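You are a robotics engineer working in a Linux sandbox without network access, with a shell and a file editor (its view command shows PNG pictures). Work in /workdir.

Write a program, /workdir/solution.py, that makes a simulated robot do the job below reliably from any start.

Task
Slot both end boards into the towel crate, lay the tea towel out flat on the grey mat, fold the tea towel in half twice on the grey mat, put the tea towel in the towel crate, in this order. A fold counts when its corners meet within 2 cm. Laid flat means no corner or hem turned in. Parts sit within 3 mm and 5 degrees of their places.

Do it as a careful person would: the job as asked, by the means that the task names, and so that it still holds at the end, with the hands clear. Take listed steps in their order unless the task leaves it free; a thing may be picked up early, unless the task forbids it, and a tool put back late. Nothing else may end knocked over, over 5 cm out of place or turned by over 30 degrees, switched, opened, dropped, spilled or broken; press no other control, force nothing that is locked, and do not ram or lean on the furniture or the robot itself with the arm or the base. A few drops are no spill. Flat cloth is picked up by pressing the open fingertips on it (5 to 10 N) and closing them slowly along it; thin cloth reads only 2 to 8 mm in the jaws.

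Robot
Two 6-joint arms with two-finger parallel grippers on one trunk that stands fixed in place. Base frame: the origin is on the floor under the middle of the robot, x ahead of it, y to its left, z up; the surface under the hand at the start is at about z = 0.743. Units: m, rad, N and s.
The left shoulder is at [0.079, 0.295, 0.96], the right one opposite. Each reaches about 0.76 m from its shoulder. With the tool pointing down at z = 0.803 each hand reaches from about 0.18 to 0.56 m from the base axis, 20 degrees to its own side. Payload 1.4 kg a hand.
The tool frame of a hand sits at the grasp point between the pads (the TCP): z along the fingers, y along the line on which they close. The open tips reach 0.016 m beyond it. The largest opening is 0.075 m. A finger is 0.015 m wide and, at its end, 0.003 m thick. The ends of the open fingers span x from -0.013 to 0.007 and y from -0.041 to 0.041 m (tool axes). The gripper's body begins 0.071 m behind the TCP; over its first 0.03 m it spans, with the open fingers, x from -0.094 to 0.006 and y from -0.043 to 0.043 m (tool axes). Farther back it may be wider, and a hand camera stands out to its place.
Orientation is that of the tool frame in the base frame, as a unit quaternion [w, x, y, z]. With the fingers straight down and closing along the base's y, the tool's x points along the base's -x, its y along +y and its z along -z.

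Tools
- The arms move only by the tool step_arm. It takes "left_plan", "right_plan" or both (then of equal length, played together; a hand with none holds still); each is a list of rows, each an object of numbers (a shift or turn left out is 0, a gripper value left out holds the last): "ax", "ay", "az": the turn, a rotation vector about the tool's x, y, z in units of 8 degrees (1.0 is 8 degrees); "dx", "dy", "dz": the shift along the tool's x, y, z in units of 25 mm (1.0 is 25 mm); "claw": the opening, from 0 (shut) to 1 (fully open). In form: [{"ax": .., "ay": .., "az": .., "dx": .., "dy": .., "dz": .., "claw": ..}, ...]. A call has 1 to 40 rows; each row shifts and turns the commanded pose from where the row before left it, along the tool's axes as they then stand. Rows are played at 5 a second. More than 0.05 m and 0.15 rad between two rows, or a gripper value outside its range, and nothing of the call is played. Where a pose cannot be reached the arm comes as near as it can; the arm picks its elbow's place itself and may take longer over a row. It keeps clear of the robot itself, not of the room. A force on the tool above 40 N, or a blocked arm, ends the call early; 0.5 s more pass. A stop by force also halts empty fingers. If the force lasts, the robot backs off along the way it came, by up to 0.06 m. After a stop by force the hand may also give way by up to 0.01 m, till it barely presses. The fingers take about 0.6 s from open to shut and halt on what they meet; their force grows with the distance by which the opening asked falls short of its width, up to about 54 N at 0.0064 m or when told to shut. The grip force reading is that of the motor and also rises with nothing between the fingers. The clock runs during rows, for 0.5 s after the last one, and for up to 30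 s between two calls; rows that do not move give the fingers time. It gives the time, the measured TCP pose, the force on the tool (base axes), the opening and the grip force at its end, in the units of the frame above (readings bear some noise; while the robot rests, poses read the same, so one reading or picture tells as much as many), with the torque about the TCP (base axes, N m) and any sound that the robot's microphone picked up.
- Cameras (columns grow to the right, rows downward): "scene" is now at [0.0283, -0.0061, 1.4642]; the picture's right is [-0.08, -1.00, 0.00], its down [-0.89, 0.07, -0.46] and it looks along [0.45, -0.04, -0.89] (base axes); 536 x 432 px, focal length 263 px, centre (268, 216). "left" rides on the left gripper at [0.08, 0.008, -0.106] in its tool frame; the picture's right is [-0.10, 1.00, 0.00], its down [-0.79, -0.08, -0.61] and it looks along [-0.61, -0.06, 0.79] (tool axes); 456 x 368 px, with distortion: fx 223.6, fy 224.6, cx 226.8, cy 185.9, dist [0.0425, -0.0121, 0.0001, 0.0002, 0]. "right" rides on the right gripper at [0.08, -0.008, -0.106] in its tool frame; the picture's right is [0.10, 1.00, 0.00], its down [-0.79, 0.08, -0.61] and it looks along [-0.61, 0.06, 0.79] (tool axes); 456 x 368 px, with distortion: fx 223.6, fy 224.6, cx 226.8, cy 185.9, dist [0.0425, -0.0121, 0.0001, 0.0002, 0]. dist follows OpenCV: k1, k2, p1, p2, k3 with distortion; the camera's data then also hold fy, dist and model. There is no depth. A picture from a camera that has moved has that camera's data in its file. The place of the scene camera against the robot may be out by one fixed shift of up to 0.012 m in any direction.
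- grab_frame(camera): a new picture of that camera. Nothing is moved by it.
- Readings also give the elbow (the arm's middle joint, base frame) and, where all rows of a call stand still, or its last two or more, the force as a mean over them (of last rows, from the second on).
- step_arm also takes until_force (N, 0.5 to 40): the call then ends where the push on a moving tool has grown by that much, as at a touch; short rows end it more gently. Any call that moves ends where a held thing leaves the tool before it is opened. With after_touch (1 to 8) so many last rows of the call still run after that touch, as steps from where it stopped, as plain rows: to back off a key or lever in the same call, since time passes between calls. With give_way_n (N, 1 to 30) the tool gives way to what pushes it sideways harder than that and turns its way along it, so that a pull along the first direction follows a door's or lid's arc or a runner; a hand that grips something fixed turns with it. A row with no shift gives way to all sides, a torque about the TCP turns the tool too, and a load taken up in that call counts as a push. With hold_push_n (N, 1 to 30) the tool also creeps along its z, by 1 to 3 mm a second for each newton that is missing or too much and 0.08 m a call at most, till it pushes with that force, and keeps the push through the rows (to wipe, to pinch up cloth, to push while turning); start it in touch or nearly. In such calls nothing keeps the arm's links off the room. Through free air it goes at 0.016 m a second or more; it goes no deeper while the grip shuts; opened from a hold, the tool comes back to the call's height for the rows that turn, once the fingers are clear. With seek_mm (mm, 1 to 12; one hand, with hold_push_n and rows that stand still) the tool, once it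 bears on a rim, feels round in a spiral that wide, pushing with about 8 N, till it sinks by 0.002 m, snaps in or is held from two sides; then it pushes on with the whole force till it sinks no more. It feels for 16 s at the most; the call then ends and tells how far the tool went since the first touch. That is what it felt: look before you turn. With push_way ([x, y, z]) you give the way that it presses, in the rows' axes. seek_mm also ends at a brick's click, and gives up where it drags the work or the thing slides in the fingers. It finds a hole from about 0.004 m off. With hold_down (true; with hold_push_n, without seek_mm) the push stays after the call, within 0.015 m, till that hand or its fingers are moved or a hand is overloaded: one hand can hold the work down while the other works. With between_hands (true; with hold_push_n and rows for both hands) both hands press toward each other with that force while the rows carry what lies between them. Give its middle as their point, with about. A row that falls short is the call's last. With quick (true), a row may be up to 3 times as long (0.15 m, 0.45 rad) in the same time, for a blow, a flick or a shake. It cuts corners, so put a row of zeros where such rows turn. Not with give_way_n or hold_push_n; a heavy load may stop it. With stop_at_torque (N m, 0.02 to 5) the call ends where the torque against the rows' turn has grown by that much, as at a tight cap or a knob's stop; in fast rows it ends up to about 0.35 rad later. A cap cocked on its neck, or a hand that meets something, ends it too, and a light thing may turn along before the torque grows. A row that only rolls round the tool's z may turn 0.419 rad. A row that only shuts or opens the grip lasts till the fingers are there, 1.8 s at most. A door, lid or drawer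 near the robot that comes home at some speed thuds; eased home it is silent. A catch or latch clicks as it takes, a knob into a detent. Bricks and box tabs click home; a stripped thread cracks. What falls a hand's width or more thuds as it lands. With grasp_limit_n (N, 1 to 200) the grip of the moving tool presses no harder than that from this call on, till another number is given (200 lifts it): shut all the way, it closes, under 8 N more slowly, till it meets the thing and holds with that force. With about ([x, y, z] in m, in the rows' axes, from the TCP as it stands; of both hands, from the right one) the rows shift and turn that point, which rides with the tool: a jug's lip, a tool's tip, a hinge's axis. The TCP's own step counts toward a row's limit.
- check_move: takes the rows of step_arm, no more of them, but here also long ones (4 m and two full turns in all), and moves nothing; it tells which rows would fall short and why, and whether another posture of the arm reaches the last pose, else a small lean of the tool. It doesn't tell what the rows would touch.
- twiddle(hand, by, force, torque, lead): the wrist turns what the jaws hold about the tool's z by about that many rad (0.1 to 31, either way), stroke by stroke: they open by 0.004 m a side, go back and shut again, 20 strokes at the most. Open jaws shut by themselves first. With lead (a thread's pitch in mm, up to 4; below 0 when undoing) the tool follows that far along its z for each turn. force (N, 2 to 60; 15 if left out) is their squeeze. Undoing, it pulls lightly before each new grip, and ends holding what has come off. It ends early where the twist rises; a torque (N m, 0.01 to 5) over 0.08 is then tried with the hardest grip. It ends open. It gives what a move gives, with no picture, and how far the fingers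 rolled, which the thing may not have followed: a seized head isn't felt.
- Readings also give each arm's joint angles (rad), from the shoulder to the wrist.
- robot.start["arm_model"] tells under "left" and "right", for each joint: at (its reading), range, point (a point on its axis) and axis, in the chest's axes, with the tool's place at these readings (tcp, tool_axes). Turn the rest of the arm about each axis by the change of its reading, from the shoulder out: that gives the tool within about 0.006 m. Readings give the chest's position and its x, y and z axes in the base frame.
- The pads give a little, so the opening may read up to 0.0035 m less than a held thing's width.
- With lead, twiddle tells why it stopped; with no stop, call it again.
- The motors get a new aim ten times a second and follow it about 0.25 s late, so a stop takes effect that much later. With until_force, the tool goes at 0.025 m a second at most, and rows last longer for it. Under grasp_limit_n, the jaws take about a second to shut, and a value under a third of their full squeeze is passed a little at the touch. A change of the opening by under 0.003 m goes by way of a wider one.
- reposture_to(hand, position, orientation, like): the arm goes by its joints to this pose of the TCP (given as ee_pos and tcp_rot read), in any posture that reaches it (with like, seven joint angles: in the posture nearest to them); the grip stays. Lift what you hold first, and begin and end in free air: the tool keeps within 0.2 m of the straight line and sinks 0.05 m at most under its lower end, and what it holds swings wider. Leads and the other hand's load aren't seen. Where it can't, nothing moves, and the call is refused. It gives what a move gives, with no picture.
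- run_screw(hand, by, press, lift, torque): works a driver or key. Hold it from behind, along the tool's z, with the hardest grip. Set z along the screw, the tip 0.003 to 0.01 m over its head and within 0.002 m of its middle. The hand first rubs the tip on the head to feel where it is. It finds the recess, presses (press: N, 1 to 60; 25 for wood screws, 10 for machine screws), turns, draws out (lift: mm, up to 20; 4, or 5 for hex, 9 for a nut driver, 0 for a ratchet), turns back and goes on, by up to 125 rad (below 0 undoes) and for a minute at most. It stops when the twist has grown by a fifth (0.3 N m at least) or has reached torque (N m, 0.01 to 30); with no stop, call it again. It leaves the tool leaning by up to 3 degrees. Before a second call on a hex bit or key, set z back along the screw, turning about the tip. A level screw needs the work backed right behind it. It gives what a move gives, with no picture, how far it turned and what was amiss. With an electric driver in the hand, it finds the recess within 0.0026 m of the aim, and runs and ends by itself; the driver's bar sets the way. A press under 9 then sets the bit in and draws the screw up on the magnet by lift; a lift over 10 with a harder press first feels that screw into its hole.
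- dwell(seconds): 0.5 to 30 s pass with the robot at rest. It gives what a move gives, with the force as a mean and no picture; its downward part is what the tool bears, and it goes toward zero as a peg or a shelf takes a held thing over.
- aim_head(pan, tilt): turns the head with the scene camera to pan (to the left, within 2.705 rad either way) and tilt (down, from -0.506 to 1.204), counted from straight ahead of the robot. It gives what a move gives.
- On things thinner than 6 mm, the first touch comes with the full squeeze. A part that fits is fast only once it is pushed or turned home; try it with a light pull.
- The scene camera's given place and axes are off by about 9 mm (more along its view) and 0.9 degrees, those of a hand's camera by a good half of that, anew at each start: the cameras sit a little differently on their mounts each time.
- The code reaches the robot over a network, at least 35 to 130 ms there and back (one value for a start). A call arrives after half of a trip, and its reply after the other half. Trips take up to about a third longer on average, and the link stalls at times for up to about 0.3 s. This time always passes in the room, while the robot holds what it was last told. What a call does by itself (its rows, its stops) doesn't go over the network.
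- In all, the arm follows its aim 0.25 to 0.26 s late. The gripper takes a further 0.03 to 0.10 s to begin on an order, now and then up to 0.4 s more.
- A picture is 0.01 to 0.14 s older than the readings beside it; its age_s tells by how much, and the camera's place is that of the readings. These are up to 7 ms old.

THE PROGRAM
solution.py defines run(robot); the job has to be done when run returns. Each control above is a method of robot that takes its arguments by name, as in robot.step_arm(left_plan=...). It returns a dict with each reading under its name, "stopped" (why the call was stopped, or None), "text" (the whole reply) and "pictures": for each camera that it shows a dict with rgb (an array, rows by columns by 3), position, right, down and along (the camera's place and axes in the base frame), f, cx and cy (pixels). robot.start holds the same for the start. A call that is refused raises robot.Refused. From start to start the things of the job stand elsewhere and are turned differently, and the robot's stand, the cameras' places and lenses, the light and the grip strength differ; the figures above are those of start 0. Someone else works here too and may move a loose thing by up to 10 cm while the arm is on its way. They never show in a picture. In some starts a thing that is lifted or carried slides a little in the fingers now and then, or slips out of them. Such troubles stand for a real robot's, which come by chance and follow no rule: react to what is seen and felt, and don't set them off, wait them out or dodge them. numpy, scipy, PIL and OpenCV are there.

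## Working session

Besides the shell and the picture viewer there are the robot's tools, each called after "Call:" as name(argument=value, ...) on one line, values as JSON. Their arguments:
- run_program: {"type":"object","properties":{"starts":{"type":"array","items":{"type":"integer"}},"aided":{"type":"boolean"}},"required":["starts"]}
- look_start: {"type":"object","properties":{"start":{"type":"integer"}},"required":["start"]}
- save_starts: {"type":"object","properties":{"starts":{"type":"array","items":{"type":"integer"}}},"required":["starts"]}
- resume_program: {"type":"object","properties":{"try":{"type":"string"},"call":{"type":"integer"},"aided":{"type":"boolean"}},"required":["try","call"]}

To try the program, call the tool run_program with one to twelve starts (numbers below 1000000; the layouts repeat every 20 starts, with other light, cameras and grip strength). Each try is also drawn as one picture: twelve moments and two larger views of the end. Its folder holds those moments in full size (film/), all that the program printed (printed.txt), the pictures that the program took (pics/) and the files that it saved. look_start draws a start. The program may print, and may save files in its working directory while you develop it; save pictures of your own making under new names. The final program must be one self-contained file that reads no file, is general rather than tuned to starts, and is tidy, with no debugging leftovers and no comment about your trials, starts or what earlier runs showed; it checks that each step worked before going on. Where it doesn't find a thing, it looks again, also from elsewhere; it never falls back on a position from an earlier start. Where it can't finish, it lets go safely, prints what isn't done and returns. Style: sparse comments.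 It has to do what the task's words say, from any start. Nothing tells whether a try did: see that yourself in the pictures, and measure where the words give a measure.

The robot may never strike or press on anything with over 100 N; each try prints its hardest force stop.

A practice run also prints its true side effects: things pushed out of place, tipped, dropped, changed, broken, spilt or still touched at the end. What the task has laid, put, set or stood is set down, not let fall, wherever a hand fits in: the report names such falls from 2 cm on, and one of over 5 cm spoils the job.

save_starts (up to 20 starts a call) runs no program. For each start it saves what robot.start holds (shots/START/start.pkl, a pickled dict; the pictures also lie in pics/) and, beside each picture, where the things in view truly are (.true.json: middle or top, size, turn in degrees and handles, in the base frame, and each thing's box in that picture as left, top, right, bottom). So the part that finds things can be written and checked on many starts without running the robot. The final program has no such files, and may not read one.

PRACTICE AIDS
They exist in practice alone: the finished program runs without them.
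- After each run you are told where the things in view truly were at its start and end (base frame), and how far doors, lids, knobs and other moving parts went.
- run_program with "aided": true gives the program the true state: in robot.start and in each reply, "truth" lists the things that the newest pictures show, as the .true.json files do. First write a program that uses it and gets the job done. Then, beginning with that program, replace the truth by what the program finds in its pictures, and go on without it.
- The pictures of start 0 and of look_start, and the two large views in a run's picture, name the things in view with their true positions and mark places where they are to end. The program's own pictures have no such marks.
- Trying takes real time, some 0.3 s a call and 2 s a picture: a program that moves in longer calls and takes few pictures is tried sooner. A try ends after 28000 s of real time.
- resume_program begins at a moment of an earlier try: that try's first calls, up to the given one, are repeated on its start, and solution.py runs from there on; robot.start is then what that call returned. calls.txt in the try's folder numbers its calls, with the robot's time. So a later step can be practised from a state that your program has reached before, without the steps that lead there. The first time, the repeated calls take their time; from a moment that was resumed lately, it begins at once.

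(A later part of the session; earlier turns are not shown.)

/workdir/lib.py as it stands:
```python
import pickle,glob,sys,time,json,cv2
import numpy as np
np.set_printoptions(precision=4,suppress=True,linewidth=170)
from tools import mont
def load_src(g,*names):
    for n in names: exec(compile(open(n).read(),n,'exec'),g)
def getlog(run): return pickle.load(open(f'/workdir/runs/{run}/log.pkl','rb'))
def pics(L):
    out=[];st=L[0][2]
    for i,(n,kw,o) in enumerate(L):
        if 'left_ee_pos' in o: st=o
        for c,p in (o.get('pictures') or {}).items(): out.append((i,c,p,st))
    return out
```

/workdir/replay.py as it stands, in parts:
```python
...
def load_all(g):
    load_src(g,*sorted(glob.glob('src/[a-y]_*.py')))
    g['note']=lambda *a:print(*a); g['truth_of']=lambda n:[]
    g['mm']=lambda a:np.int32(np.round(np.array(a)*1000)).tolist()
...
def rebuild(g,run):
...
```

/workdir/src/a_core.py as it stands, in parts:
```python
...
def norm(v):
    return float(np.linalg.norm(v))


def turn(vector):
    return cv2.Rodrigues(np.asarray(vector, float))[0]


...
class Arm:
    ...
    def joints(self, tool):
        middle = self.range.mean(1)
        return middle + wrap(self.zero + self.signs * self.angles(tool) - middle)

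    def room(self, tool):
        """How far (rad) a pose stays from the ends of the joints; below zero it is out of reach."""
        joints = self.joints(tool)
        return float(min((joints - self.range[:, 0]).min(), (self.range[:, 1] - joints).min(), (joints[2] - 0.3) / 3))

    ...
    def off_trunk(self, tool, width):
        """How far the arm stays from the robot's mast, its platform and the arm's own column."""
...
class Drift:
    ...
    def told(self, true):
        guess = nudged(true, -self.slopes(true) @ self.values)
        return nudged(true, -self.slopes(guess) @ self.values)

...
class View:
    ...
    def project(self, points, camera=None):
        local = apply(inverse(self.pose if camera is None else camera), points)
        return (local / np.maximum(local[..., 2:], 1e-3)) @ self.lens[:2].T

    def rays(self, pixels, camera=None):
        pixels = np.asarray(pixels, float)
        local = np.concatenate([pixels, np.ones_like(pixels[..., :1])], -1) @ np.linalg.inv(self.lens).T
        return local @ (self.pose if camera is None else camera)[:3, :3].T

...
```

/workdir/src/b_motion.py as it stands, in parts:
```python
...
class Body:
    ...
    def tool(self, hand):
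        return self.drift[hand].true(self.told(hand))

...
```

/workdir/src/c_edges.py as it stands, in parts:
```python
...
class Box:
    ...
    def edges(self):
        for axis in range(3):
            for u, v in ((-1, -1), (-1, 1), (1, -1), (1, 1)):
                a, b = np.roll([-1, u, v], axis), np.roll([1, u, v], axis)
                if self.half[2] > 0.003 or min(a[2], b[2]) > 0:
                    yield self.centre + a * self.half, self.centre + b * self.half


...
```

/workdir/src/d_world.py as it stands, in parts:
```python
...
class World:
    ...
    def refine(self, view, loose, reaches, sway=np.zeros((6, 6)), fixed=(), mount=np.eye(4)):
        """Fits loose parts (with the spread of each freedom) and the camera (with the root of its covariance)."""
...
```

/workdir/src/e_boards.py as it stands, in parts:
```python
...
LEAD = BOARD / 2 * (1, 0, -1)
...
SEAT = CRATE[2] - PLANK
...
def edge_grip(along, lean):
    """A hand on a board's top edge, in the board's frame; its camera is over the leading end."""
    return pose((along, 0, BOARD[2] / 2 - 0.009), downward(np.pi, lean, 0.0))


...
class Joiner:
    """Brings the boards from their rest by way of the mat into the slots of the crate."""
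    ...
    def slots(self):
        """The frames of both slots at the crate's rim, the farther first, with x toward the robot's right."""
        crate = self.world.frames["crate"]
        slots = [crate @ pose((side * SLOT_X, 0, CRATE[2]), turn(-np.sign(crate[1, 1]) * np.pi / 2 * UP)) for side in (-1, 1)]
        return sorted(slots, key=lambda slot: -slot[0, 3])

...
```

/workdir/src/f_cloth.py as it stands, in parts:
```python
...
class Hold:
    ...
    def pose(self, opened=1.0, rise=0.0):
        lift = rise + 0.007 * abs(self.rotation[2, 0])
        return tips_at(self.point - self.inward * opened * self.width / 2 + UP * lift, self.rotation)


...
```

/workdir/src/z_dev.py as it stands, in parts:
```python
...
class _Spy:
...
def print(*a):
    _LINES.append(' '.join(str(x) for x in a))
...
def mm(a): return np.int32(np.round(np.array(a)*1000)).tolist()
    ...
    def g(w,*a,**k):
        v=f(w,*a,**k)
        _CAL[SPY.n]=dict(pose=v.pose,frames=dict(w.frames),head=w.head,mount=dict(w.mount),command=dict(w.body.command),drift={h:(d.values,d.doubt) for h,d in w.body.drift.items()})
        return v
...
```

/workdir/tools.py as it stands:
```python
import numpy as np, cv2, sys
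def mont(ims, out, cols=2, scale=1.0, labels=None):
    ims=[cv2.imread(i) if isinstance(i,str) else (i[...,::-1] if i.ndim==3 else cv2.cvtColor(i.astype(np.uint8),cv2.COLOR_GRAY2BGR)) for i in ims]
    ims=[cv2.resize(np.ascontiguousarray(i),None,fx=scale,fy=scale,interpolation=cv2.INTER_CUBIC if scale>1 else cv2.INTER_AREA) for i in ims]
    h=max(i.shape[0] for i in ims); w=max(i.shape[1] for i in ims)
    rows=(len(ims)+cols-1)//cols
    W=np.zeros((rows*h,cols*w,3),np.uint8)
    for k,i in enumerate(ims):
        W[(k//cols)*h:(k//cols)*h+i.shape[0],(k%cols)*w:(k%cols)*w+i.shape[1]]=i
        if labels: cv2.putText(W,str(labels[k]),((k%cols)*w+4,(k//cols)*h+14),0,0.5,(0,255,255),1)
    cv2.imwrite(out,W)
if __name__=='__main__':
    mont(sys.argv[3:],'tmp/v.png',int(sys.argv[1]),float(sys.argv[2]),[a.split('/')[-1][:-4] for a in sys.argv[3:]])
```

```bash
cd /workdir && cat >> viz.py <<'E'
def draw_model(g,w,view,frames,sc=2,parts=None):
    im=cv2.resize(view.rgb,None,fx=sc,fy=sc,interpolation=cv2.INTER_CUBIC); B=[b for b in w.boxes if b.part in frames]
    for b in B:
        if parts and b.part not in parts: continue
        for p,q in b.edges():
            P=g['apply'](frames[b.part],np.linspace(p,q,int(np.linalg.norm(p-q)/.003)+2)); loc=g['apply'](g['inverse'](view.pose),P); P=P[loc[:,2]>.03]; loc=loc[loc[:,2]>.03]
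            if not len(P): continue
            px=view.project(P); d,_=g['first_hit'](B,frames,view.pose[:3,3],view.rays(px))
            for u in px[d>loc[:,2]-.001]:
                if abs(u).max()<2000: cv2.circle(im,tuple(np.int32((u+.5)*sc)),1 if sc>2 else 0,(255,0,0) if 'board' in b.part else (0,0,255),-1)
    return im
E
cat > tmp/t15.py <<'E'
from viz import *
load_all(globals()); ims=[]
for run,i in (('015_start12',46),('015_start12',186)):
    L,b,w,goto=rebuild(globals(),run); v=goto(i); J=Joiner(w)
    f=w.refine(v,{'first board':J.IN_HAND if i==46 else J.STANDING,'crate':.006*w.SLIDING},(12,6,3,2))
    print(mm(v.pose[:3,3]),mm((b.tool('right')@w.mount['right'])[:3,3]),mm(f.frames['crate'][:3,3]),mm(w.frames['crate'][:3,3]),mm(w.frames['mat'][:3,3]),mm(f.frames['first board'][:3,3]),v.agreement)
    ims.append(draw_model(globals(),w,v,f.frames,2))
mont(ims,'tmp/v.png',2,1,['a','b'])
E
./py tmp/t15.py
```

```text
[582, -512, 1011] [582, -512, 1010] [424, -467, 740] [423, -467, 740] [463, -71, 740] [585, -460, 856] 0.9550561797752809
[592, -496, 990] [592, -496, 991] [424, -467, 739] [424, -467, 739] [463, -71, 740] [588, -461, 792] 0.8888888888888888
```

View /workdir/tmp/v.png

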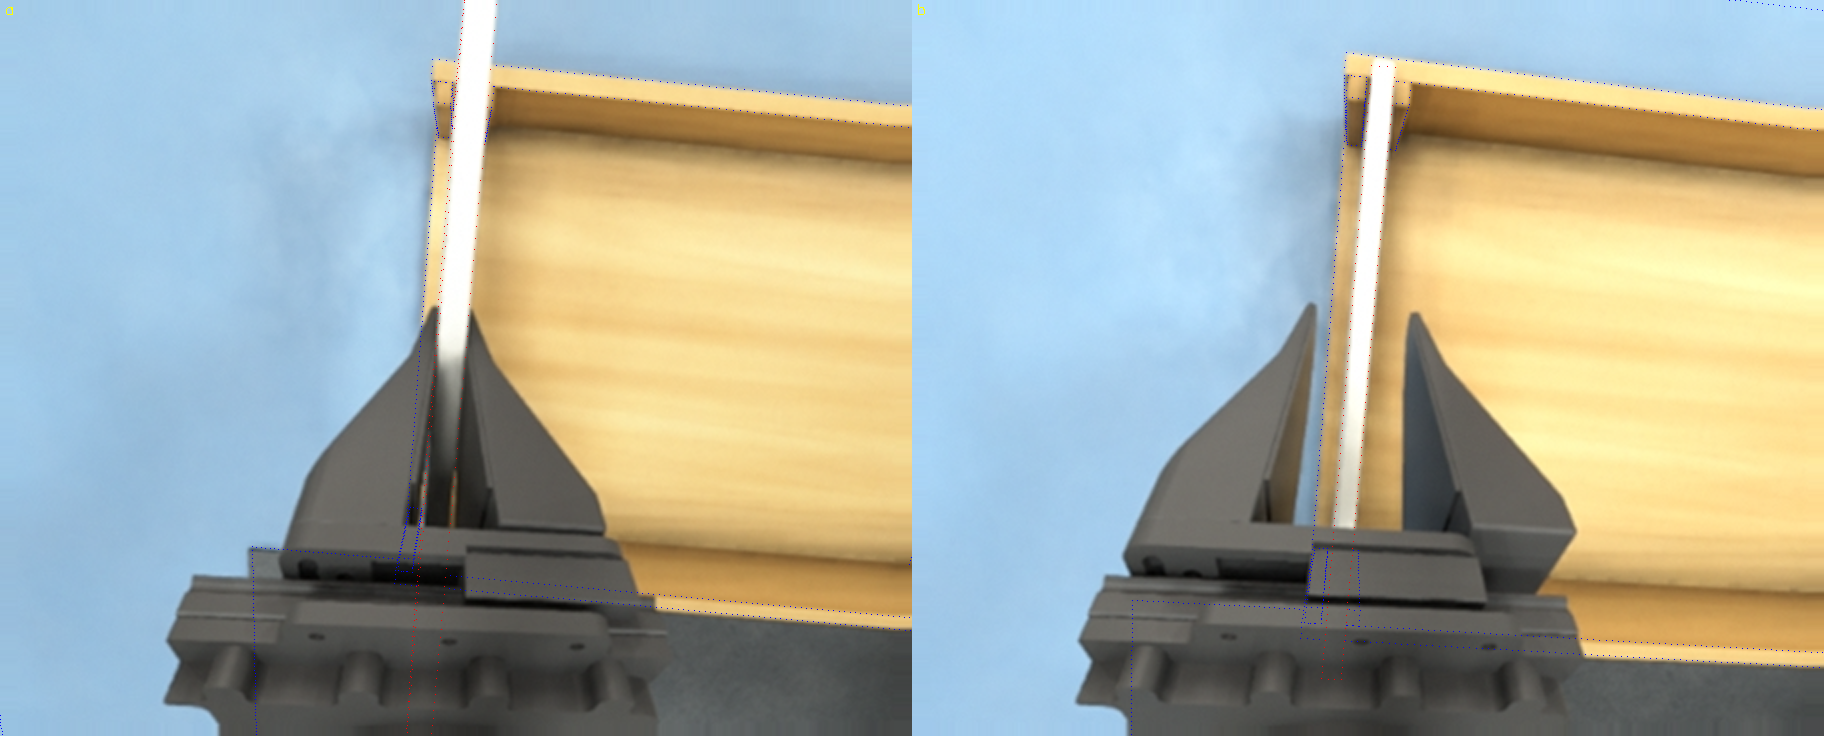

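```bash
cd /workdir && cat > tmp/t16.py <<'E'
from viz import *
load_all(globals()); W=[]
for s in (10,11,12,13,14,15,16,18):
    L,b,w,goto=rebuild(globals(),f'015_start{s}'); goto(100,False); W.append((b,w))
print(b.arms['right'].range)
for n in (0,1):
  for al,le in ((.017,28),(.035,28),(.04,20),(.045,28),(.05,10),(.055,0)):
    out=[]
    for b,w in W:
        slot=Joiner(w).slots()[n]; G=edge_grip(al,np.radians(le)); r=[]
        for depth,tilt in ((-.012,.07),(-.012,0.03),(.013,0),(SEAT+.02,0)):
            R=turn((0,tilt,0)); T=slot@pose((LEAD[0],0,-depth)-R@LEAD,R)@G; r.append(b.room('right',T))
        out.append(r+[b.off_trunk('right',T,.03)])
    print(n,al,le,np.min(out,0).round(2),np.mean(out,0).round(2),b.arms['right'].joints(T).round(2))
E
./py tmp/t16.py; for s in 11 13 14 15 16 18; do echo $s; grep -E "grip|lead|trail|down|home" runs/015_start$s/out.txt | head -7 | sed -e 's/None//g; s/, -90.0//g; s/, 748//' | cut -c1-150; done
```

```text
[[-2.5831  3.0194]
 [-1.5359  2.0595]
 [ 0.0349  3.0543]
 [-1.5359  1.5359]
 [ 0.0349  3.1067]
 [-2.0595  2.0595]]
0 0.017 28 [-0.01 -0.01  0.07  0.12  0.21] [0.08 0.1  0.14 0.18 0.22] [-0.14  1.31  0.68  1.09  2.06 -1.71]
0 0.035 28 [-0.01 -0.01  0.06  0.11  0.2 ] [0.07 0.09 0.14 0.17 0.22] [-0.17  1.32  0.65  1.08  2.05 -1.75]
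0 0.04 20 [-0.03 -0.01 -0.01  0.07  0.2 ] [-0.    0.02  0.09  0.14  0.21] [-0.22  1.36  0.51  1.19  1.91 -1.79]
0 0.045 28 [-0.01 -0.01  0.05  0.11  0.2 ] [0.06 0.09 0.13 0.17 0.22] [-0.19  1.33  0.63  1.08  2.05 -1.77]
0 0.05 10 [-0.07 -0.06 -0.01 -0.01  0.18] [-0.03 -0.02 -0.    0.07  0.2 ] [-0.28  1.44  0.28  1.37  1.74 -1.84]
0 0.055 0 [-0.13 -0.11 -0.06 -0.01  0.18] [-0.08 -0.07 -0.02 -0.01  0.18] [-0.34  1.43  0.28  1.43  1.57 -1.9 ]
1 0.017 28 [0.02 0.05 0.07 0.06 0.03] [0.06 0.09 0.11 0.11 0.03] [-0.34  0.27  2.69  0.01  2.03 -1.94]
1 0.035 28 [-0.07 -0.04 -0.03 -0.03  0.03] [-0.02  0.    0.02  0.02  0.03] [-0.42  0.28  2.68 -0.03  2.02 -2.03]
1 0.04 20 [-0.15 -0.12 -0.1  -0.11  0.03] [-0.1  -0.07 -0.06 -0.06  0.03] [-0.52  0.24  2.61  0.11  1.87 -2.11]
1 0.045 28 [-0.11 -0.09 -0.07 -0.08  0.03] [-0.07 -0.04 -0.03 -0.03  0.03] [-0.47  0.29  2.67 -0.04  2.01 -2.08]
1 0.05 10 [-0.26 -0.23 -0.22 -0.22  0.03] [-0.21 -0.18 -0.17 -0.17  0.04] [-0.65  0.24  2.5   0.3   1.71 -2.22]
1 0.055 0 [-0.35 -0.33 -0.31 -0.32  0.03] [-0.3  -0.28 -0.26 -0.26  0.04] [-0.75  0.29  2.36  0.49  1.57 -2.31]
11
[46 85s]   grip [-43, 70, 18] [-0.1239, -0.2939, 0.52] [-2, 3, 0]
[48 87s] lead [[114, 1, -8], [-120, 0, 8]] [5.8, -1.5, 2.2]  [([570, -462, 832], 1)] [([405, -465], )]
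[50 89s] trail [[115, 1, -5], [-119, 0, 4]] [-4.9, -0.4, 3.5]  [([571, -462, 832], 1)] [([405, -465], )]
[52 92s] trail swept [[117, 0, -5], [-117, 0, -1]] [-11.1, 1.0, 2.5]  [([571, -463, 830], 2)] [([405, -465], )]
[54 93s] down [[118, 1, -8], [-116, 0, -4]] [0.0, -1.1, 7.7]  [([571, -463, 828], 3)] [([405, -465], )]
[56 95s]   grip [-9, 75, 55] [0.1403, -1.5125, -0.0899] [-2, 2, 0]
[58 97s] lead [[114, 0, -12], [-120, -1, 4]] [2.0, 0.0, 0.6]  [([571, -463, 832], 4)] [([405, -465], )]
13
[46 79s]   grip [-2, 4, 47] [0.0564, -0.6098, 0.2811] [-1, 1, 0]
[48 81s] lead [[111, -1, -15], [-123, -1, 4]] [1.2, -0.1, -0.6]  [([571, -466, 827], 4)] [([405, -465], )]
[50 83s] trail [[113, -1, -23], [-121, -2, -14]] [-6.3, 1.6, -1.0]  [([570, -466, 815], 2)] [([405, -465], )]
[52 84s] down [[113, -1, -30], [-121, -2, -24]] [-2.6, 1.5, -1.2]  [([570, -466, 806], 1)] [([405, -465], )]
[54 87s] home [[114, -1, -55], [-120, -2, -53]] [-2.5, 1.0, 8.2]  [([570, -466, 781], 1)] [([405, -465], )]
[88 163s]   grip [169, 6, 21] [0.7803, -0.6439, -0.0433] [-1, 4, 0]
[103 196s]   grip [-33, -8, -18] [-0.2286, 0.6591, 0.4376] [-6, 4, 0]
14
[46 81s]   grip [-8, 5, 15] [-0.5384, -0.409, -0.0251] [-2, 2, 0]
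[48 83s] lead [[112, 0, -10], [-121, 0, 7]] [1.6, 0.4, 0.0]  [([570, -465, 832], 4)] [([405, -465], )]
[50 85s] trail [[115, -1, -19], [-119, -2, -11]] [-11.8, 1.3, -2.2]  [([571, -466, 819], 2)] [([405, -465], )]
[52 87s] down [[114, 0, -27], [-120, 0, -21]] [9.5, 0.6, 0.1]  [([571, -466, 809], 2)] [([405, -465], )]
[54 89s] home [[116, 0, -54], [-118, -1, -54]] [-1.8, 1.2, 6.5]  [([570, -466, 781], 1)] [([405, -465], )]
[80 147s]   grip [30, 4, 27] [-0.2427, -0.7466, -0.0671] [1, 3, 0]
[82 149s] lead [[120, 5, 12], [-114, 5, 18]] [-6.9, 1.3, 2.2]  [([575, -473, 849], 2), ([570, -466, 781], 1)] [([405, -465], )]
15
[76 143s]   grip [7, 4, 21] [0.3609, -0.8667, -0.2202] [-3, 2, 0]
[78 145s] lead [[115, 0, -1], [-119, -2, 10]] [2.0, 0.8, 2.7]  [([571, -467, 835], 3)] [([405, -465], )]
[80 148s] lead swept [[115, 0, -2], [-119, -1, 8]] [1.7, 0.9, 2.5]  [([571, -467, 834], 2)] [([405, -465], )]
[82 150s] trail [[115, -1, -2], [-119, -3, -5]] [-0.3, 1.6, 0.8]  [([570, -465, 828], 1)] [([405, -465], )]
[84 153s] trail swept [[115, 0, -3], [-119, -3, -5]] [0.9, 3.5, 3.6]  [([570, -465, 828], 1)] [([405, -465], )]
[86 154s] down [[115, 0, -26], [-119, -2, -28]] [3.6, 1.6, -0.3]  [([571, -465, 804], 2)] [([405, -465], )]
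[88 156s] home [[116, -1, -51], [-118, -2, -54]] [-16.3, 3.7, 8.7]  [([570, -466, 781], 1)] [([405, -465], )]
16
[43 76s]   grip [7, 1, 29] [0.1152, -0.8294, -0.1393] [-1, 2, 0]
[45 78s] lead [[111, 1, -10], [-123, -1, 6]] [7.7, -0.6, -0.7]  [([571, -467, 829], 3)] [([405, -465], )]
[47 80s] trail [[112, 0, -21], [-122, -2, -13]] [7.8, -1.1, -1.0]  [([570, -466, 813], 1)] [([405, -465], )]
[49 81s] down [[113, 0, -27], [-121, -1, -22]] [3.6, 0.1, 0.7]  [([571, -466, 807], 2)] [([405, -465], )]
[51 84s] home [[114, -1, -53], [-120, -2, -52]] [-2.8, 3.0, 8.0]  [([570, -466, 781], 1)] [([405, -465], )]
[77 141s]   grip [-6, -3, -6] [-0.0048, -0.1857, -0.0253] [-9, 4, 0]
[79 143s] lead [[115, -7, 5], [-119, -9, 11]] [0.8, 1.7, 3.6]  [([563, -468, 835], 1), ([570, -466, 781], 1)] [([405, -465], )]
18
[43 76s]   grip [19, 1, 40] [0.0654, -0.4684, 0.0734] [-4, 1, 0]
[45 77s] lead [[112, 2, -1], [-122, 1, 15]] [-4.9, 2.5, 2.0]  [([573, -467, 835], 2)] [([405, -465], )]
[47 80s] lead swept [[112, 2, 0], [-122, 0, 11]] [2.2, 2.0, 2.3]  [([572, -466, 833], 1)] [([405, -465], )]
[49 82s] trail [[112, 2, -1], [-122, -1, -1]] [-3.1, 2.6, 2.5]  [([572, -465, 828], -89.0, 3)] [([405, -465], )]
[51 85s] trail swept [[112, 2, -1], [-121, -1, -2]] [-4.6, 3.7, 2.7]  [([572, -465, 827], -89.0, 3)] [([405, -465], )]
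[53 87s] down [[113, 2, -3], [-121, 0, -11]] [-5.8, 4.8, 4.8]  [([572, -464, 823], -89.0, 5)] [([405, -465], )]
[55 88s]   grip [18, 1, 57] [0.166, -0.556, 0.2634] [-4, 2, 0]
```

```bash
cd /workdir && for s in 10 11 13 14 15 16; do echo "== $s"; sed -n '1,/look /p' runs/015_start$s/out.txt | grep -E -B1 -A3 "left the tool|missed|slipped|not where" | grep -v fits | sed -e 's/None//g; s/, -90.0//g; s/, 748//' | cut -c1-170 | head -10; done
```

```text
== 10
[67 126s] took left 0.0075 [0, 0, 2]
[68 129s] failed stopped in row 6 (left hand): the held thing left the tool; the commanded pose is now the measured one
[70 134s] boards [[333, -34, 776], [280, 340, 776]] [0, 1] [([281, 323, 778], -82.0, 0), ([338, -50, 776], 0)]
--
[75 146s] took left 0.0075 [1, 1, 2]
[76 148s] failed stopped in row 6 (left hand): the held thing left the tool; the commanded pose is now the measured one
[78 153s] boards [[333, -32, 776], [280, 340, 776]] [0, 1] [([281, 323, 778], -82.0, 0), ([337, -47, 776], 0)]
== 11
[75 125s] took left 0.0074 [-2, 1, 0]
[76 127s] failed stopped in row 6 (left hand): the held thing left the tool; the commanded pose is now the measured one
[78 132s] boards [[267, 348, 776]] [0, 1] [([248, 347, 778], -81.0, 0), ([570, -466, 781], 0)]
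== 13
[77 139s] took right 0.0076 [-3, -1, -2]
[78 141s] failed stopped in row 5 (right hand): the held thing left the tool; the commanded pose is now the measured one
[80 146s] boards [[335, -57, 777], [578, -474, 776]] [1] [([335, -49, 776], -91.0, 0), ([570, -466, 781], 0)]
--
[162 288s] took right 0.0074 [-2, 0, 1]
[163 291s] failed stopped in row 6 (right hand): the held thing left the tool; the commanded pose is now the measured one
[165 296s] boards [[334, -65, 776]] [0, 1] [([334, -56, 776], -91.0, 0), ([570, -467, 781], 0)]
== 14
== 15
[52 93s] took left 0.0069 [1, 1, 2]
[53 94s] failed the first board has slipped out of the hand
[54 95s] failed a move was refused: row 1 steps farther than a row can; nothing moved
== 16
```

```bash
cd /workdir && cat > tmp/cl.sh <<'E'
for r in "$@"; do echo "== $r"; sed -n '/look /,$p' runs/$r/out.txt | grep -v neighbours | uniq -f2 -w30 | sed -E "s/'//g; s/np.float64//g; s/, /,/g; s/inset: 0.012,//; s/,edge.*//; s/left/L/g; s/right/R/g; s/ [0-9]+s\]/]/" | cut -c1-150; done
E
bash tmp/cl.sh 015_start13 015_start16 015_start15
```

```text
== 015_start13
[227] look 0.23 0 False [[448,378,741],[401,266,741],[593,294,741],[551,369,741]] 0.24
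[227] VAR {width: 0.045,margin: 0.004,kind: 1.0,push: 7.0,skim: 0.01,sweep: 0.5
[231] pinch {L: ([447,342,743],-44,0.06,0.0,1.0,7.0,0.004,0.0064)}
[238] pinch {R: ([446,122,743],97,0.06,0.0,1.0,7.0,0.004,0.0041)}
[242] taut 0.0111 0.2605
[251] pinch {L: ([457,-159,743],-78,0.045,0.46,1.0,7.0,0.004,0.0083)}
[257] taut 0.021 0.3748
[268] pinch {R: ([293,-244,743],-169,0.045,0.52,0.7,7.0,0.004,0.0098)}
[272] taut 0.0199 0.3959
[279] look 0.81 0 False [[488,116,750],[402,177,743],[323,-251,746],[577,-292,748]] 0.73
[279] VAR {width: 0.045,margin: 0.009,kind: 1.0,push: 11.0,skim: 0.0,sweep: 0.0
[283] pinch {L: ([396,122,743],-105,0.045,0.8,0.7,11.0,0.009,0.0024)}
[292] pinch {R: ([471,-1,743],156,0.045,0.63,0.7,11.0,0.009,0.002)}
[297] taut 0.0145 0.4748
[308] pinch {L: ([511,-4,743],-127,0.045,0.92,0.7,11.0,0.009,0.0022)}
[312] taut 0.0261 0.3419
[319] look 0.96 1 False [[588,124,744],[273,121,744],[353,-305,753],[603,-258,746]] 0.86
[319] VAR {width: 0.045,margin: 0.004,kind: 2.0,push: 7.0,skim: 0.01,sweep: 0.0
[324] pinch {L: ([322,115,743],6,0.045,0.93,0.7,7.0,0.004,0.0006),R: ([393,-277,743],19,0.045,0.7,0.7,7.0,0.004,0.0023)}
[329] pinch {L: ([341,100,743],6,0.057,0.93,0.7,7.0,0.004,0.0028)}
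[337] RELAID [[555,165,749],[287,145,748],[276,-263,744],[569,-269,744]] 0.87
[339] look 0.93 1 False [[555,165,749],[287,145,748],[276,-263,744],[569,-269,744]] 0.87
[339] VAR {width: 0.032,margin: 0.009,kind: 2.0,push: 7.0,skim: 0.01,sweep: 0.0
[344] pinch {L: ([512,146,743],-177,0.032,0.9,0.7,7.0,0.009,0.0068),R: ([526,-260,743],-178,0.032,0.64,0.7,7.0,0.009,0.0)}
[349] pinch {R: ([518,-243,743],-178,0.044,0.64,0.7,7.0,0.009,0.0024)}
[357] RELAID [[511,148,747],[260,140,747],[281,-294,749],[570,-257,744]] 0.84
[359] look 0.89 1 False [[511,148,747],[260,140,747],[281,-294,749],[570,-257,744]] 0.84
[359] VAR {width: 0.045,margin: 0.009,kind: 0.0,push: 11.0,skim: 0.01,sweep: 0.0
[362] failed the towel is no longer where it was seen
[364] look 0.89 1 False [[511,148,747],[260,140,747],[281,-294,749],[570,-257,744]] 0.84
[364] VAR {width: 0.032,margin: 0.009,kind: 0.0,push: 7.0,skim: 0.01,sweep: 0.5
[367] failed the towel is no longer where it was seen
[369] look 0.89 1 False [[511,148,747],[260,140,747],[281,-294,749],[570,-257,744]] 0.84
[369] VAR {width: 0.045,margin: 0.009,kind: 1.0,push: 7.0,skim: 0.01,sweep: 0.5
[374] pinch {L: ([300,96,743],-40,0.045,0.71,1.0,7.0,0.009,0.0026),R: ([320,-250,743],49,0.045,0.86,1.0,7.0,0.009,0.0021)}
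[382] RELAID [[574,146,747],[278,127,744],[260,-274,744],[564,-284,744]] 0.95
== 015_start16
[196] look 0.23 0 False [[465,385,741],[419,272,741],[610,300,741],[569,376,741]] 0.24
[196] VAR {width: 0.032,margin: 0.009,kind: 1.0,push: 11.0,skim: 0.0,sweep: 0.0
[200] pinch {L: ([435,352,743],-82,0.032,0.51,0.7,11.0,0.009,0.002)}
[207] pinch {R: ([445,137,743],107,0.06,0.0,1.0,11.0,0.009,0.0039)}
[211] taut 0.0209 0.2495
[220] pinch {L: ([414,-132,743],-104,0.032,0.81,0.7,11.0,0.009,0.0027)}
[225] taut 0.0214 0.378
[236] pinch {R: ([394,-167,743],105,0.032,0.79,0.7,11.0,0.009,0.002)}
[240] taut 0.0181 0.3566
[247] look 0.68 0 False [[577,129,753],[505,129,744],[339,-201,756],[602,-249,746]] 0.63
[247] VAR {width: 0.045,margin: 0.004,kind: 2.0,push: 7.0,skim: 0.0,sweep: 0.5
[251] pinch {L: ([527,91,743],-60,0.06,0.0,1.0,7.0,0.004,0.0024)}
[260] pinch {R: ([457,20,743],118,0.045,0.76,1.0,7.0,0.004,0.0027)}
[266] taut 0.0187 0.4329
[277] pinch {L: ([502,34,743],-126,0.045,0.94,0.7,7.0,0.004,0.0023)}
[281] taut 0.0271 0.3571
[288] look 1.01 1 False [[602,120,744],[292,143,746],[307,-281,754],[606,-266,744]] 0.96
[288] VAR {width: 0.045,margin: 0.004,kind: 2.0,push: 7.0,skim: 0.0,sweep: 0.5
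[293] pinch {L: ([337,136,743],3,0.045,0.83,0.7,7.0,0.004,0.0026),R: ([352,-264,743],4,0.045,0.75,0.7,7.0,0.004,0.002)}
[301] RELAID [[595,155,745],[278,146,744],[286,-275,748],[586,-272,744]] 0.97
[303] look 1.02 0 False [[595,155,745],[278,146,744],[286,-275,748],[586,-272,744]] 0.97
[303] VAR {width: 0.032,margin: 0.004,kind: 2.0,push: 7.0,skim: 0.0,sweep: 0.5
[307] pinch {L: ([314,140,743],8,0.032,0.76,0.7,7.0,0.004,0.0001)}
[312] pinch {L: ([325,139,743],8,0.044,0.76,0.7,7.0,0.004,0.0022)}
[321] pinch {R: ([534,34,743],111,0.06,0.0,1.0,7.0,0.004,0.0026)}
[327] taut 0.0141 0.449
[338] pinch {L: ([483,41,743],-118,0.032,0.85,0.7,7.0,0.004,0.0)}
[343] pinch {L: ([476,29,743],-118,0.044,0.85,0.7,7.0,0.004,0.0025)}
[347] taut 0.0285 0.3445
== 015_start15
[107] look 0.23 0 False [[462,392,741],[413,280,741],[605,305,741],[565,381,741]] 0.24
[107] VAR {width: 0.045,margin: 0.009,kind: 0.0,push: 7.0,skim: 0.01,sweep: 0.5
[111] pinch {L: ([459,356,743],-44,0.06,0.0,1.0,7.0,0.009,0.0047)}
[118] pinch {R: ([442,145,743],100,0.06,0.0,1.0,7.0,0.009,0.003)}
[122] taut 0.0117 0.2586
[131] pinch {L: ([479,-103,743],-168,0.06,0.0,0.7,7.0,0.009,0.0022)}
[135] taut 0.024 0.374
[146] pinch {R: ([369,-191,743],-170,0.045,0.6,0.7,7.0,0.009,0.0025)}
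[149] taut 0.0253 0.3341
[156] look 0.85 0 False [[592,144,744],[358,164,747],[394,-243,747],[604,-209,744]] 0.74
[156] VAR {width: 0.045,margin: 0.009,kind: 2.0,push: 7.0,skim: 0.0,sweep: 0.5
[160] pinch {L: ([390,123,743],-49,0.045,0.82,1.0,7.0,0.009,0.0024)}
[169] pinch {R: ([440,37,743],103,0.045,0.72,1.0,7.0,0.009,0.0022)}
[174] taut 0.0126 0.4453
[185] pinch {L: ([501,22,743],-125,0.045,0.76,0.7,7.0,0.009,0.0018)}
[189] taut 0.0262 0.3431
[196] look 0.97 1 False [[594,141,754],[290,129,748],[345,-298,744],[601,-247,744]] 0.9
[196] VAR {width: 0.032,margin: 0.009,kind: 2.0,push: 7.0,skim: 0.01,sweep: 0.5
[201] failed stopped in row 17 (R hand): the held thing L the tool; the commanded pose is now the measured one
[205] look 0.98 0 False [[594,151,744],[314,129,744],[343,-295,744],[601,-248,744]] 0.9
[205] VAR {width: 0.032,margin: 0.009,kind: 0.0,push: 11.0,skim: 0.0,sweep: 0.0
[209] pinch {R: ([343,-253,743],101,0.032,0.61,0.7,11.0,0.009,0.0021)}
[218] pinch {L: ([466,-109,743],-156,0.032,0.54,0.7,11.0,0.009,0.0021)}
[223] taut 0.0167 0.476
[234] pinch {R: ([502,-91,743],129,0.032,0.48,0.7,11.0,0.009,0.0024)}
[238] taut 0.0123 0.3859
[245] look 0.98 0 False [[571,152,744],[355,122,744],[298,-274,752],[605,-268,744]] 0.89
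[245] VAR {width: 0.032,margin: 0.009,kind: 0.0,push: 11.0,skim: 0.01,sweep: 0.5
[249] pinch {R: ([307,-233,743],94,0.032,0.63,0.7,11.0,0.009,0.0022)}
[258] pinch {L: ([445,-97,743],176,0.06,0.0,0.0,11.0,0.009,0.003)}
[262] taut 0.0127 0.4172
[273] pinch {R: ([471,-82,743],154,0.06,0.0,1.0,11.0,0.009,0.0023)}
[276] taut 0.0149 0.3082
```

```bash
cd /workdir && cat > calls.py <<'E'
# usage: calls.py run from to
from lib import *
L=getlog(sys.argv[1])
for i in range(int(sys.argv[2]),int(sys.argv[3])+1):
    n,kw,o=L[i]
    if n=='grab_frame': print(i,kw['camera']); continue
    H=[h for h in('left','right') if h+'_plan' in kw]
    print(i,o['time'],*[f"{h[0]}{len(kw[h+'_plan'])} {np.int32(np.round(np.array(o[h+'_ee_pos'])*1000)).tolist()} w{o[h+'_grip_width']} g{o[h+'_grip_force']} F{np.int32(o[h+'_wrist_force']).tolist()}" for h in H],(o['stopped'] or '')[:70],[f'{k}:{str(o[k])[:110]}' for k in o if 'reach' in k or 'sound' in k] or '')
E
./py calls.py 015_start15 50 57; ./py calls.py 015_start13 76 79; ./py calls.py 015_start10 66 69; ./py calls.py 015_start11 74 77;  ./py calls.py 015_start11 366 373; ./py calls.py 015_start11 346 348;  ./py calls.py 015_start18 84 86; grep -A6 "^\[5[2-4] " runs/015_start15/out.txt | cut -c1-200; sed -n 53,58p runs/015_start15/calls.txt | cut -c1-200
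```

```text
50 89.7 l3 [331, -35, 849] w0.0302 g0.0 F[2, -3, 0]  
51 91.0 l4 [333, -43, 820] w0.0302 g0.0 F[0, 0, 0]  
52 92.9 l5 [332, -43, 819] w0.0069 g51.8 F[0, -1, 0]  
53 94.4 l5 [332, -39, 892] w0.0 g39.9 F[0, 0, 0]  
54 95.2 l21 [332, -39, 893] w0.0 g40.3 F[0, 0, 0] stopped in row 1 (left hand): the held thing left the tool; the comman 
55 100.1 l21 [181, 568, 969] w0.0 g40.5 F[0, -1, -1]  
56 scene
57 107.3 l22 [331, -45, 858] w0.0748 g0.1 F[-2, 0, 1]  
76 136.6 r4 [334, -60, 802] w0.0304 g0.0 F[1, 3, 0]  
77 138.7 r5 [334, -61, 801] w0.0076 g43.7 F[1, 1, 0]  
78 140.6 r5 [331, -65, 876] w0.0 g38.7 F[0, -1, 0] stopped in row 5 (right hand): the held thing left the tool; the comma 
79 145.5 r21 [187, -554, 971] w0.0 g38.6 F[2, 0, 0]  
66 124.3 l4 [339, -36, 806] w0.0302 g0.1 F[0, 1, 1]  
67 126.3 l5 [338, -36, 803] w0.0075 g56.0 F[0, 1, 0]  
68 128.7 l6 [338, -34, 887] w0.0001 g42.9 F[5, -7, 2] stopped in row 6 (left hand): the held thing left the tool; the comman 
69 133.6 l21 [212, 535, 968] w0.0001 g42.8 F[2, 6, 1]  
74 123.3 l4 [250, 353, 807] w0.0301 g0.0 F[0, 0, 2]  
75 125.3 l5 [249, 354, 806] w0.0074 g60.3 F[1, 0, 0]  
76 127.4 l6 [250, 355, 883] w0.0001 g45.9 F[0, -1, -1] stopped in row 6 (left hand): the held thing left the tool; the comman 
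77 132.1 l20 [172, 559, 970] w0.0001 g45.9 F[-2, -5, -2]  
366 645.8 l17 [414, -156, 788] w0.0027 g46.1 F[0, 0, -1]  
367 648.9 l12 [445, 97, 1113] w0.0027 g45.9 F[-6, 2, -6] r12 [442, -209, 1107] w0.0015 g59.9 F[-5, 0, -5]  
368 649.8 l1 [444, 109, 1113] w0.0027 g45.5 F[4, -3, 3] r1 [444, -220, 1104] w0.0015 g59.7 F[2, 0, 1]  
369 650.6 l1 [443, 115, 1114] w0.0027 g46.0 F[4, -3, 3] r1 [443, -226, 1103] w0.0015 g60.4 F[1, 2, 1]  
370 651.4 l1 [443, 109, 1118] w0.0027 g45.9 F[-5, 2, -6] r1 [443, -219, 1105] w0.0015 g60.2 F[-4, 0, -4]  
371 652.8 r2 [443, -212, 1106] w0.0745 g0.0 F[1, 2, 1]  
372 655.8 r12 [319, -384, 1049] w0.0744 g0.0 F[3, 1, 2] stopped in row 12 (right hand): the arm was blocked; the commanded pos 
373 656.6 r6 [317, -385, 1045] w0.0744 g0.1 F[2, 2, 0]  ['right hand out of reach, approached as far as the arm can:row 1 (row 1: joint 4 at its end (1 is at the shoulder); short by 0.04 m and 0.122 rad)']
346 594.3 r4 [371, 104, 782] w0.0599 g0.1 F[-4, -6, 0]  
347 597.7 r17 [371, 114, 766] w0.009 g0.3 F[0, 0, 0] stopped in row 13 (right hand): the held thing left the tool; the comm ["right hand out of reach, approached as far as the arm can:row 12 (row 12: the arm can't take that pose from this posture; short by 0.005 m and 0.0 rad)"]
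348 599.1 r4 [371, 116, 765] w0.003 g60.1 F[-3, -4, 3]  ["right hand out of reach, approached as far as the arm can:row 1 (row 1: the arm can't take that pose from this posture; short by 0.025 m and 0.017 rad)"]
84 133.0 l22 [223, 351, 856] w0.0749 g0.1 F[0, 0, 3]  
85 left
86 134.7 l3 [220, 345, 846] w0.0305 g0.0 F[-3, 3, -1]  ["left hand out of reach, approached as far as the arm can:row 3 (row 3: the arm would meet the robot's body; short by 0.007 m and 0.0 rad)"]
[52 93s] took left 0.0069 [1, 1, 2]
[53 94s] failed the first board has slipped out of the hand
[54 95s] failed a move was refused: row 1 steps farther than a row can; nothing moved
[56 100s]   fits [(0.88, [289, 378, 776]), (1.0, [341, -24, 776])]
[56 100s]   fits [(0.88, [289, 378, 776])]
[56 100s] boards [[341, -24, 776], [289, 378, 776]] [0, 1] [([278, 370, 778], -86.0, 0), ([333, -31, 776], -91.0, 0)]
[58 107s]   sight {'first board': (181, 1.0)} [([278, 370, 778], -86.0, 0), ([333, -31, 776], -91.0, 0)] [([405, -465, 748], -90.0, None)]
[61 112s] took left 0.0071 [-1, 0, 2]
[64 116s] stood [0, -1, 4] [0.9, -0.8, 5.1]
53 94.4 s step_arm
54 95.2 s step_arm
55 100.1 s step_arm
56 100.1 s grab_frame
57 107.3 s step_arm
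58 107.4 s grab_frame
```

```bash
cd /workdir && cat > tmp/t17.py <<'E'
from viz import *
load_all(globals())
L,b,w,goto=rebuild(globals(),'015_start11')
for i in (346,348,349,352,367,371,372,373,380,400):
    goto(i,False); print(i,b.state['right_joint angles'],b.arms['right'].joints(b.told('right')).round(2))
print([(p[0],p[1][0]) for p in pics(L) if 330<p[0]<420])
print(L[347][2]['text'][-600:])
E
./py tmp/t17.py;  bash tmp/cl.sh 015_start11 | head -14
```

```text
346 [0.869, 1.286, 0.0, 0.56, 1.213, 1.585, 0.63] [0.87 1.29 0.56 1.21 1.58 0.63]
348 [0.89, 1.431, 0.0, 0.333, 1.292, 1.609, 0.653] [0.89 1.42 0.36 1.28 1.61 0.65]
349 [0.19, 0.641, 0.0, 0.749, 0.956, 1.55, 0.243] [0.19 0.64 0.75 0.96 1.55 0.24]
352 [0.375, 0.466, 0.0, 2.166, 0.524, 1.553, 0.417] [0.38 0.47 2.16 0.52 1.55 0.42]
367 [0.195, 0.325, 0.0, 0.948, 1.393, 1.539, 0.241] [0.19 0.32 0.95 1.39 1.54 0.24]
371 [0.175, 0.319, 0.0, 0.962, 1.384, 1.511, 0.23] [0.18 0.32 0.96 1.38 1.51 0.23]
372 [-0.735, 0.195, 0.0, 1.545, 1.573, 0.922, 0.318] [-0.74  0.2   1.54  1.57  0.92  0.32]
373 [-0.728, 0.197, 0.0, 1.545, 1.569, 0.951, 0.309] [-0.73  0.2   1.55  1.57  0.95  0.31]
380 [-0.733, 0.195, 0.0, 1.543, 1.566, 1.026, 0.276] [-0.73  0.2   1.54  1.57  1.03  0.28]
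400 [-0.733, 0.195, 0.0, 1.541, 1.564, 1.028, 0.274] [-0.73  0.2   1.54  1.56  1.03  0.27]
[(336, 's'), (338, 'l'), (343, 's'), (345, 'r'), (350, 's'), (355, 's'), (357, 'r'), (362, 's'), (364, 'l')]
_grip_width: 0.009
right_grip_force: 0.3
right_joint angles: [0.888, 1.433, 0.0, 0.326, 1.306, 1.613, 0.651]
right_elbow: [0.2364, -0.0815, 0.9948]
right hand out of reach, approached as far as the arm can: row 12 (row 12: the arm can't take that pose from this posture; short by 0.005 m and 0.0 rad)
right joints allow a turn about the tool's z of: [1.396, 0.0]
chest position: [-0.0, -0.0001, 0.9601]
chest axes: [[1.0, 0.0, 0.0], [0.0, 1.0, 0.0], [0.0, 0.0, 1.0]]
head pan, tilt: [0.0, 1.098]
stopped in row 13 (right hand): the held thing left the tool; the commanded pose is now the measured one
== 015_start11
[336] look 0.22 0 False [[471,385,741],[422,274,741],[614,297,741],[574,374,741]] 0.24
[336] VAR {width: 0.045,margin: 0.004,kind: 0.0,push: 11.0,skim: 0.0,sweep: 0.0
[340] pinch {L: ([468,350,743],-43,0.06,0.0,1.0,11.0,0.004,0.0069)}
[348] failed R hand out of reach,approached as far as the arm can: row 1 (row 1: the arm cant take that pose from this posture; short by 0.025 m and 0
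[355] look 0.42 0 False [[352,87,755],[353,112,765],[356,-220,744],[524,-150,744]] 0.38
[355] VAR {width: 0.032,margin: 0.009,kind: 2.0,push: 7.0,skim: 0.01,sweep: 0.5
[359] pinch {R: ([497,-112,743],109,0.032,0.82,0.7,7.0,0.009,0.0074)}
[366] pinch {L: ([430,-150,743],-107,0.06,0.0,1.0,7.0,0.009,0.0027)}
[370] taut 0.0179 0.3257
[372] failed stopped in row 12 (R hand): the arm was blocked; the commanded pose is now the measured one
[373] failed again R hand out of reach,approached as far as the arm can: row 1 (row 1: joint 4 at its end (1 is at the shoulder); short by 0.04 m and 
[375] failed R hand out of reach,approached as far as the arm can: row 1 (row 1: joint 4 at its end (1 is at the shoulder); short by 0.014 m and 0.035
CRASH    ~~~~~~~~~~~^^^^^^^^^^^^^^^^^^^^^^^^^^^^^^^^^^^^^^^^^^^^^^^^^^^^^^^^^^^^^^^^^^^^^^^^^^^^^^^^^^^^^^^^^^^^^^^^^^^
```

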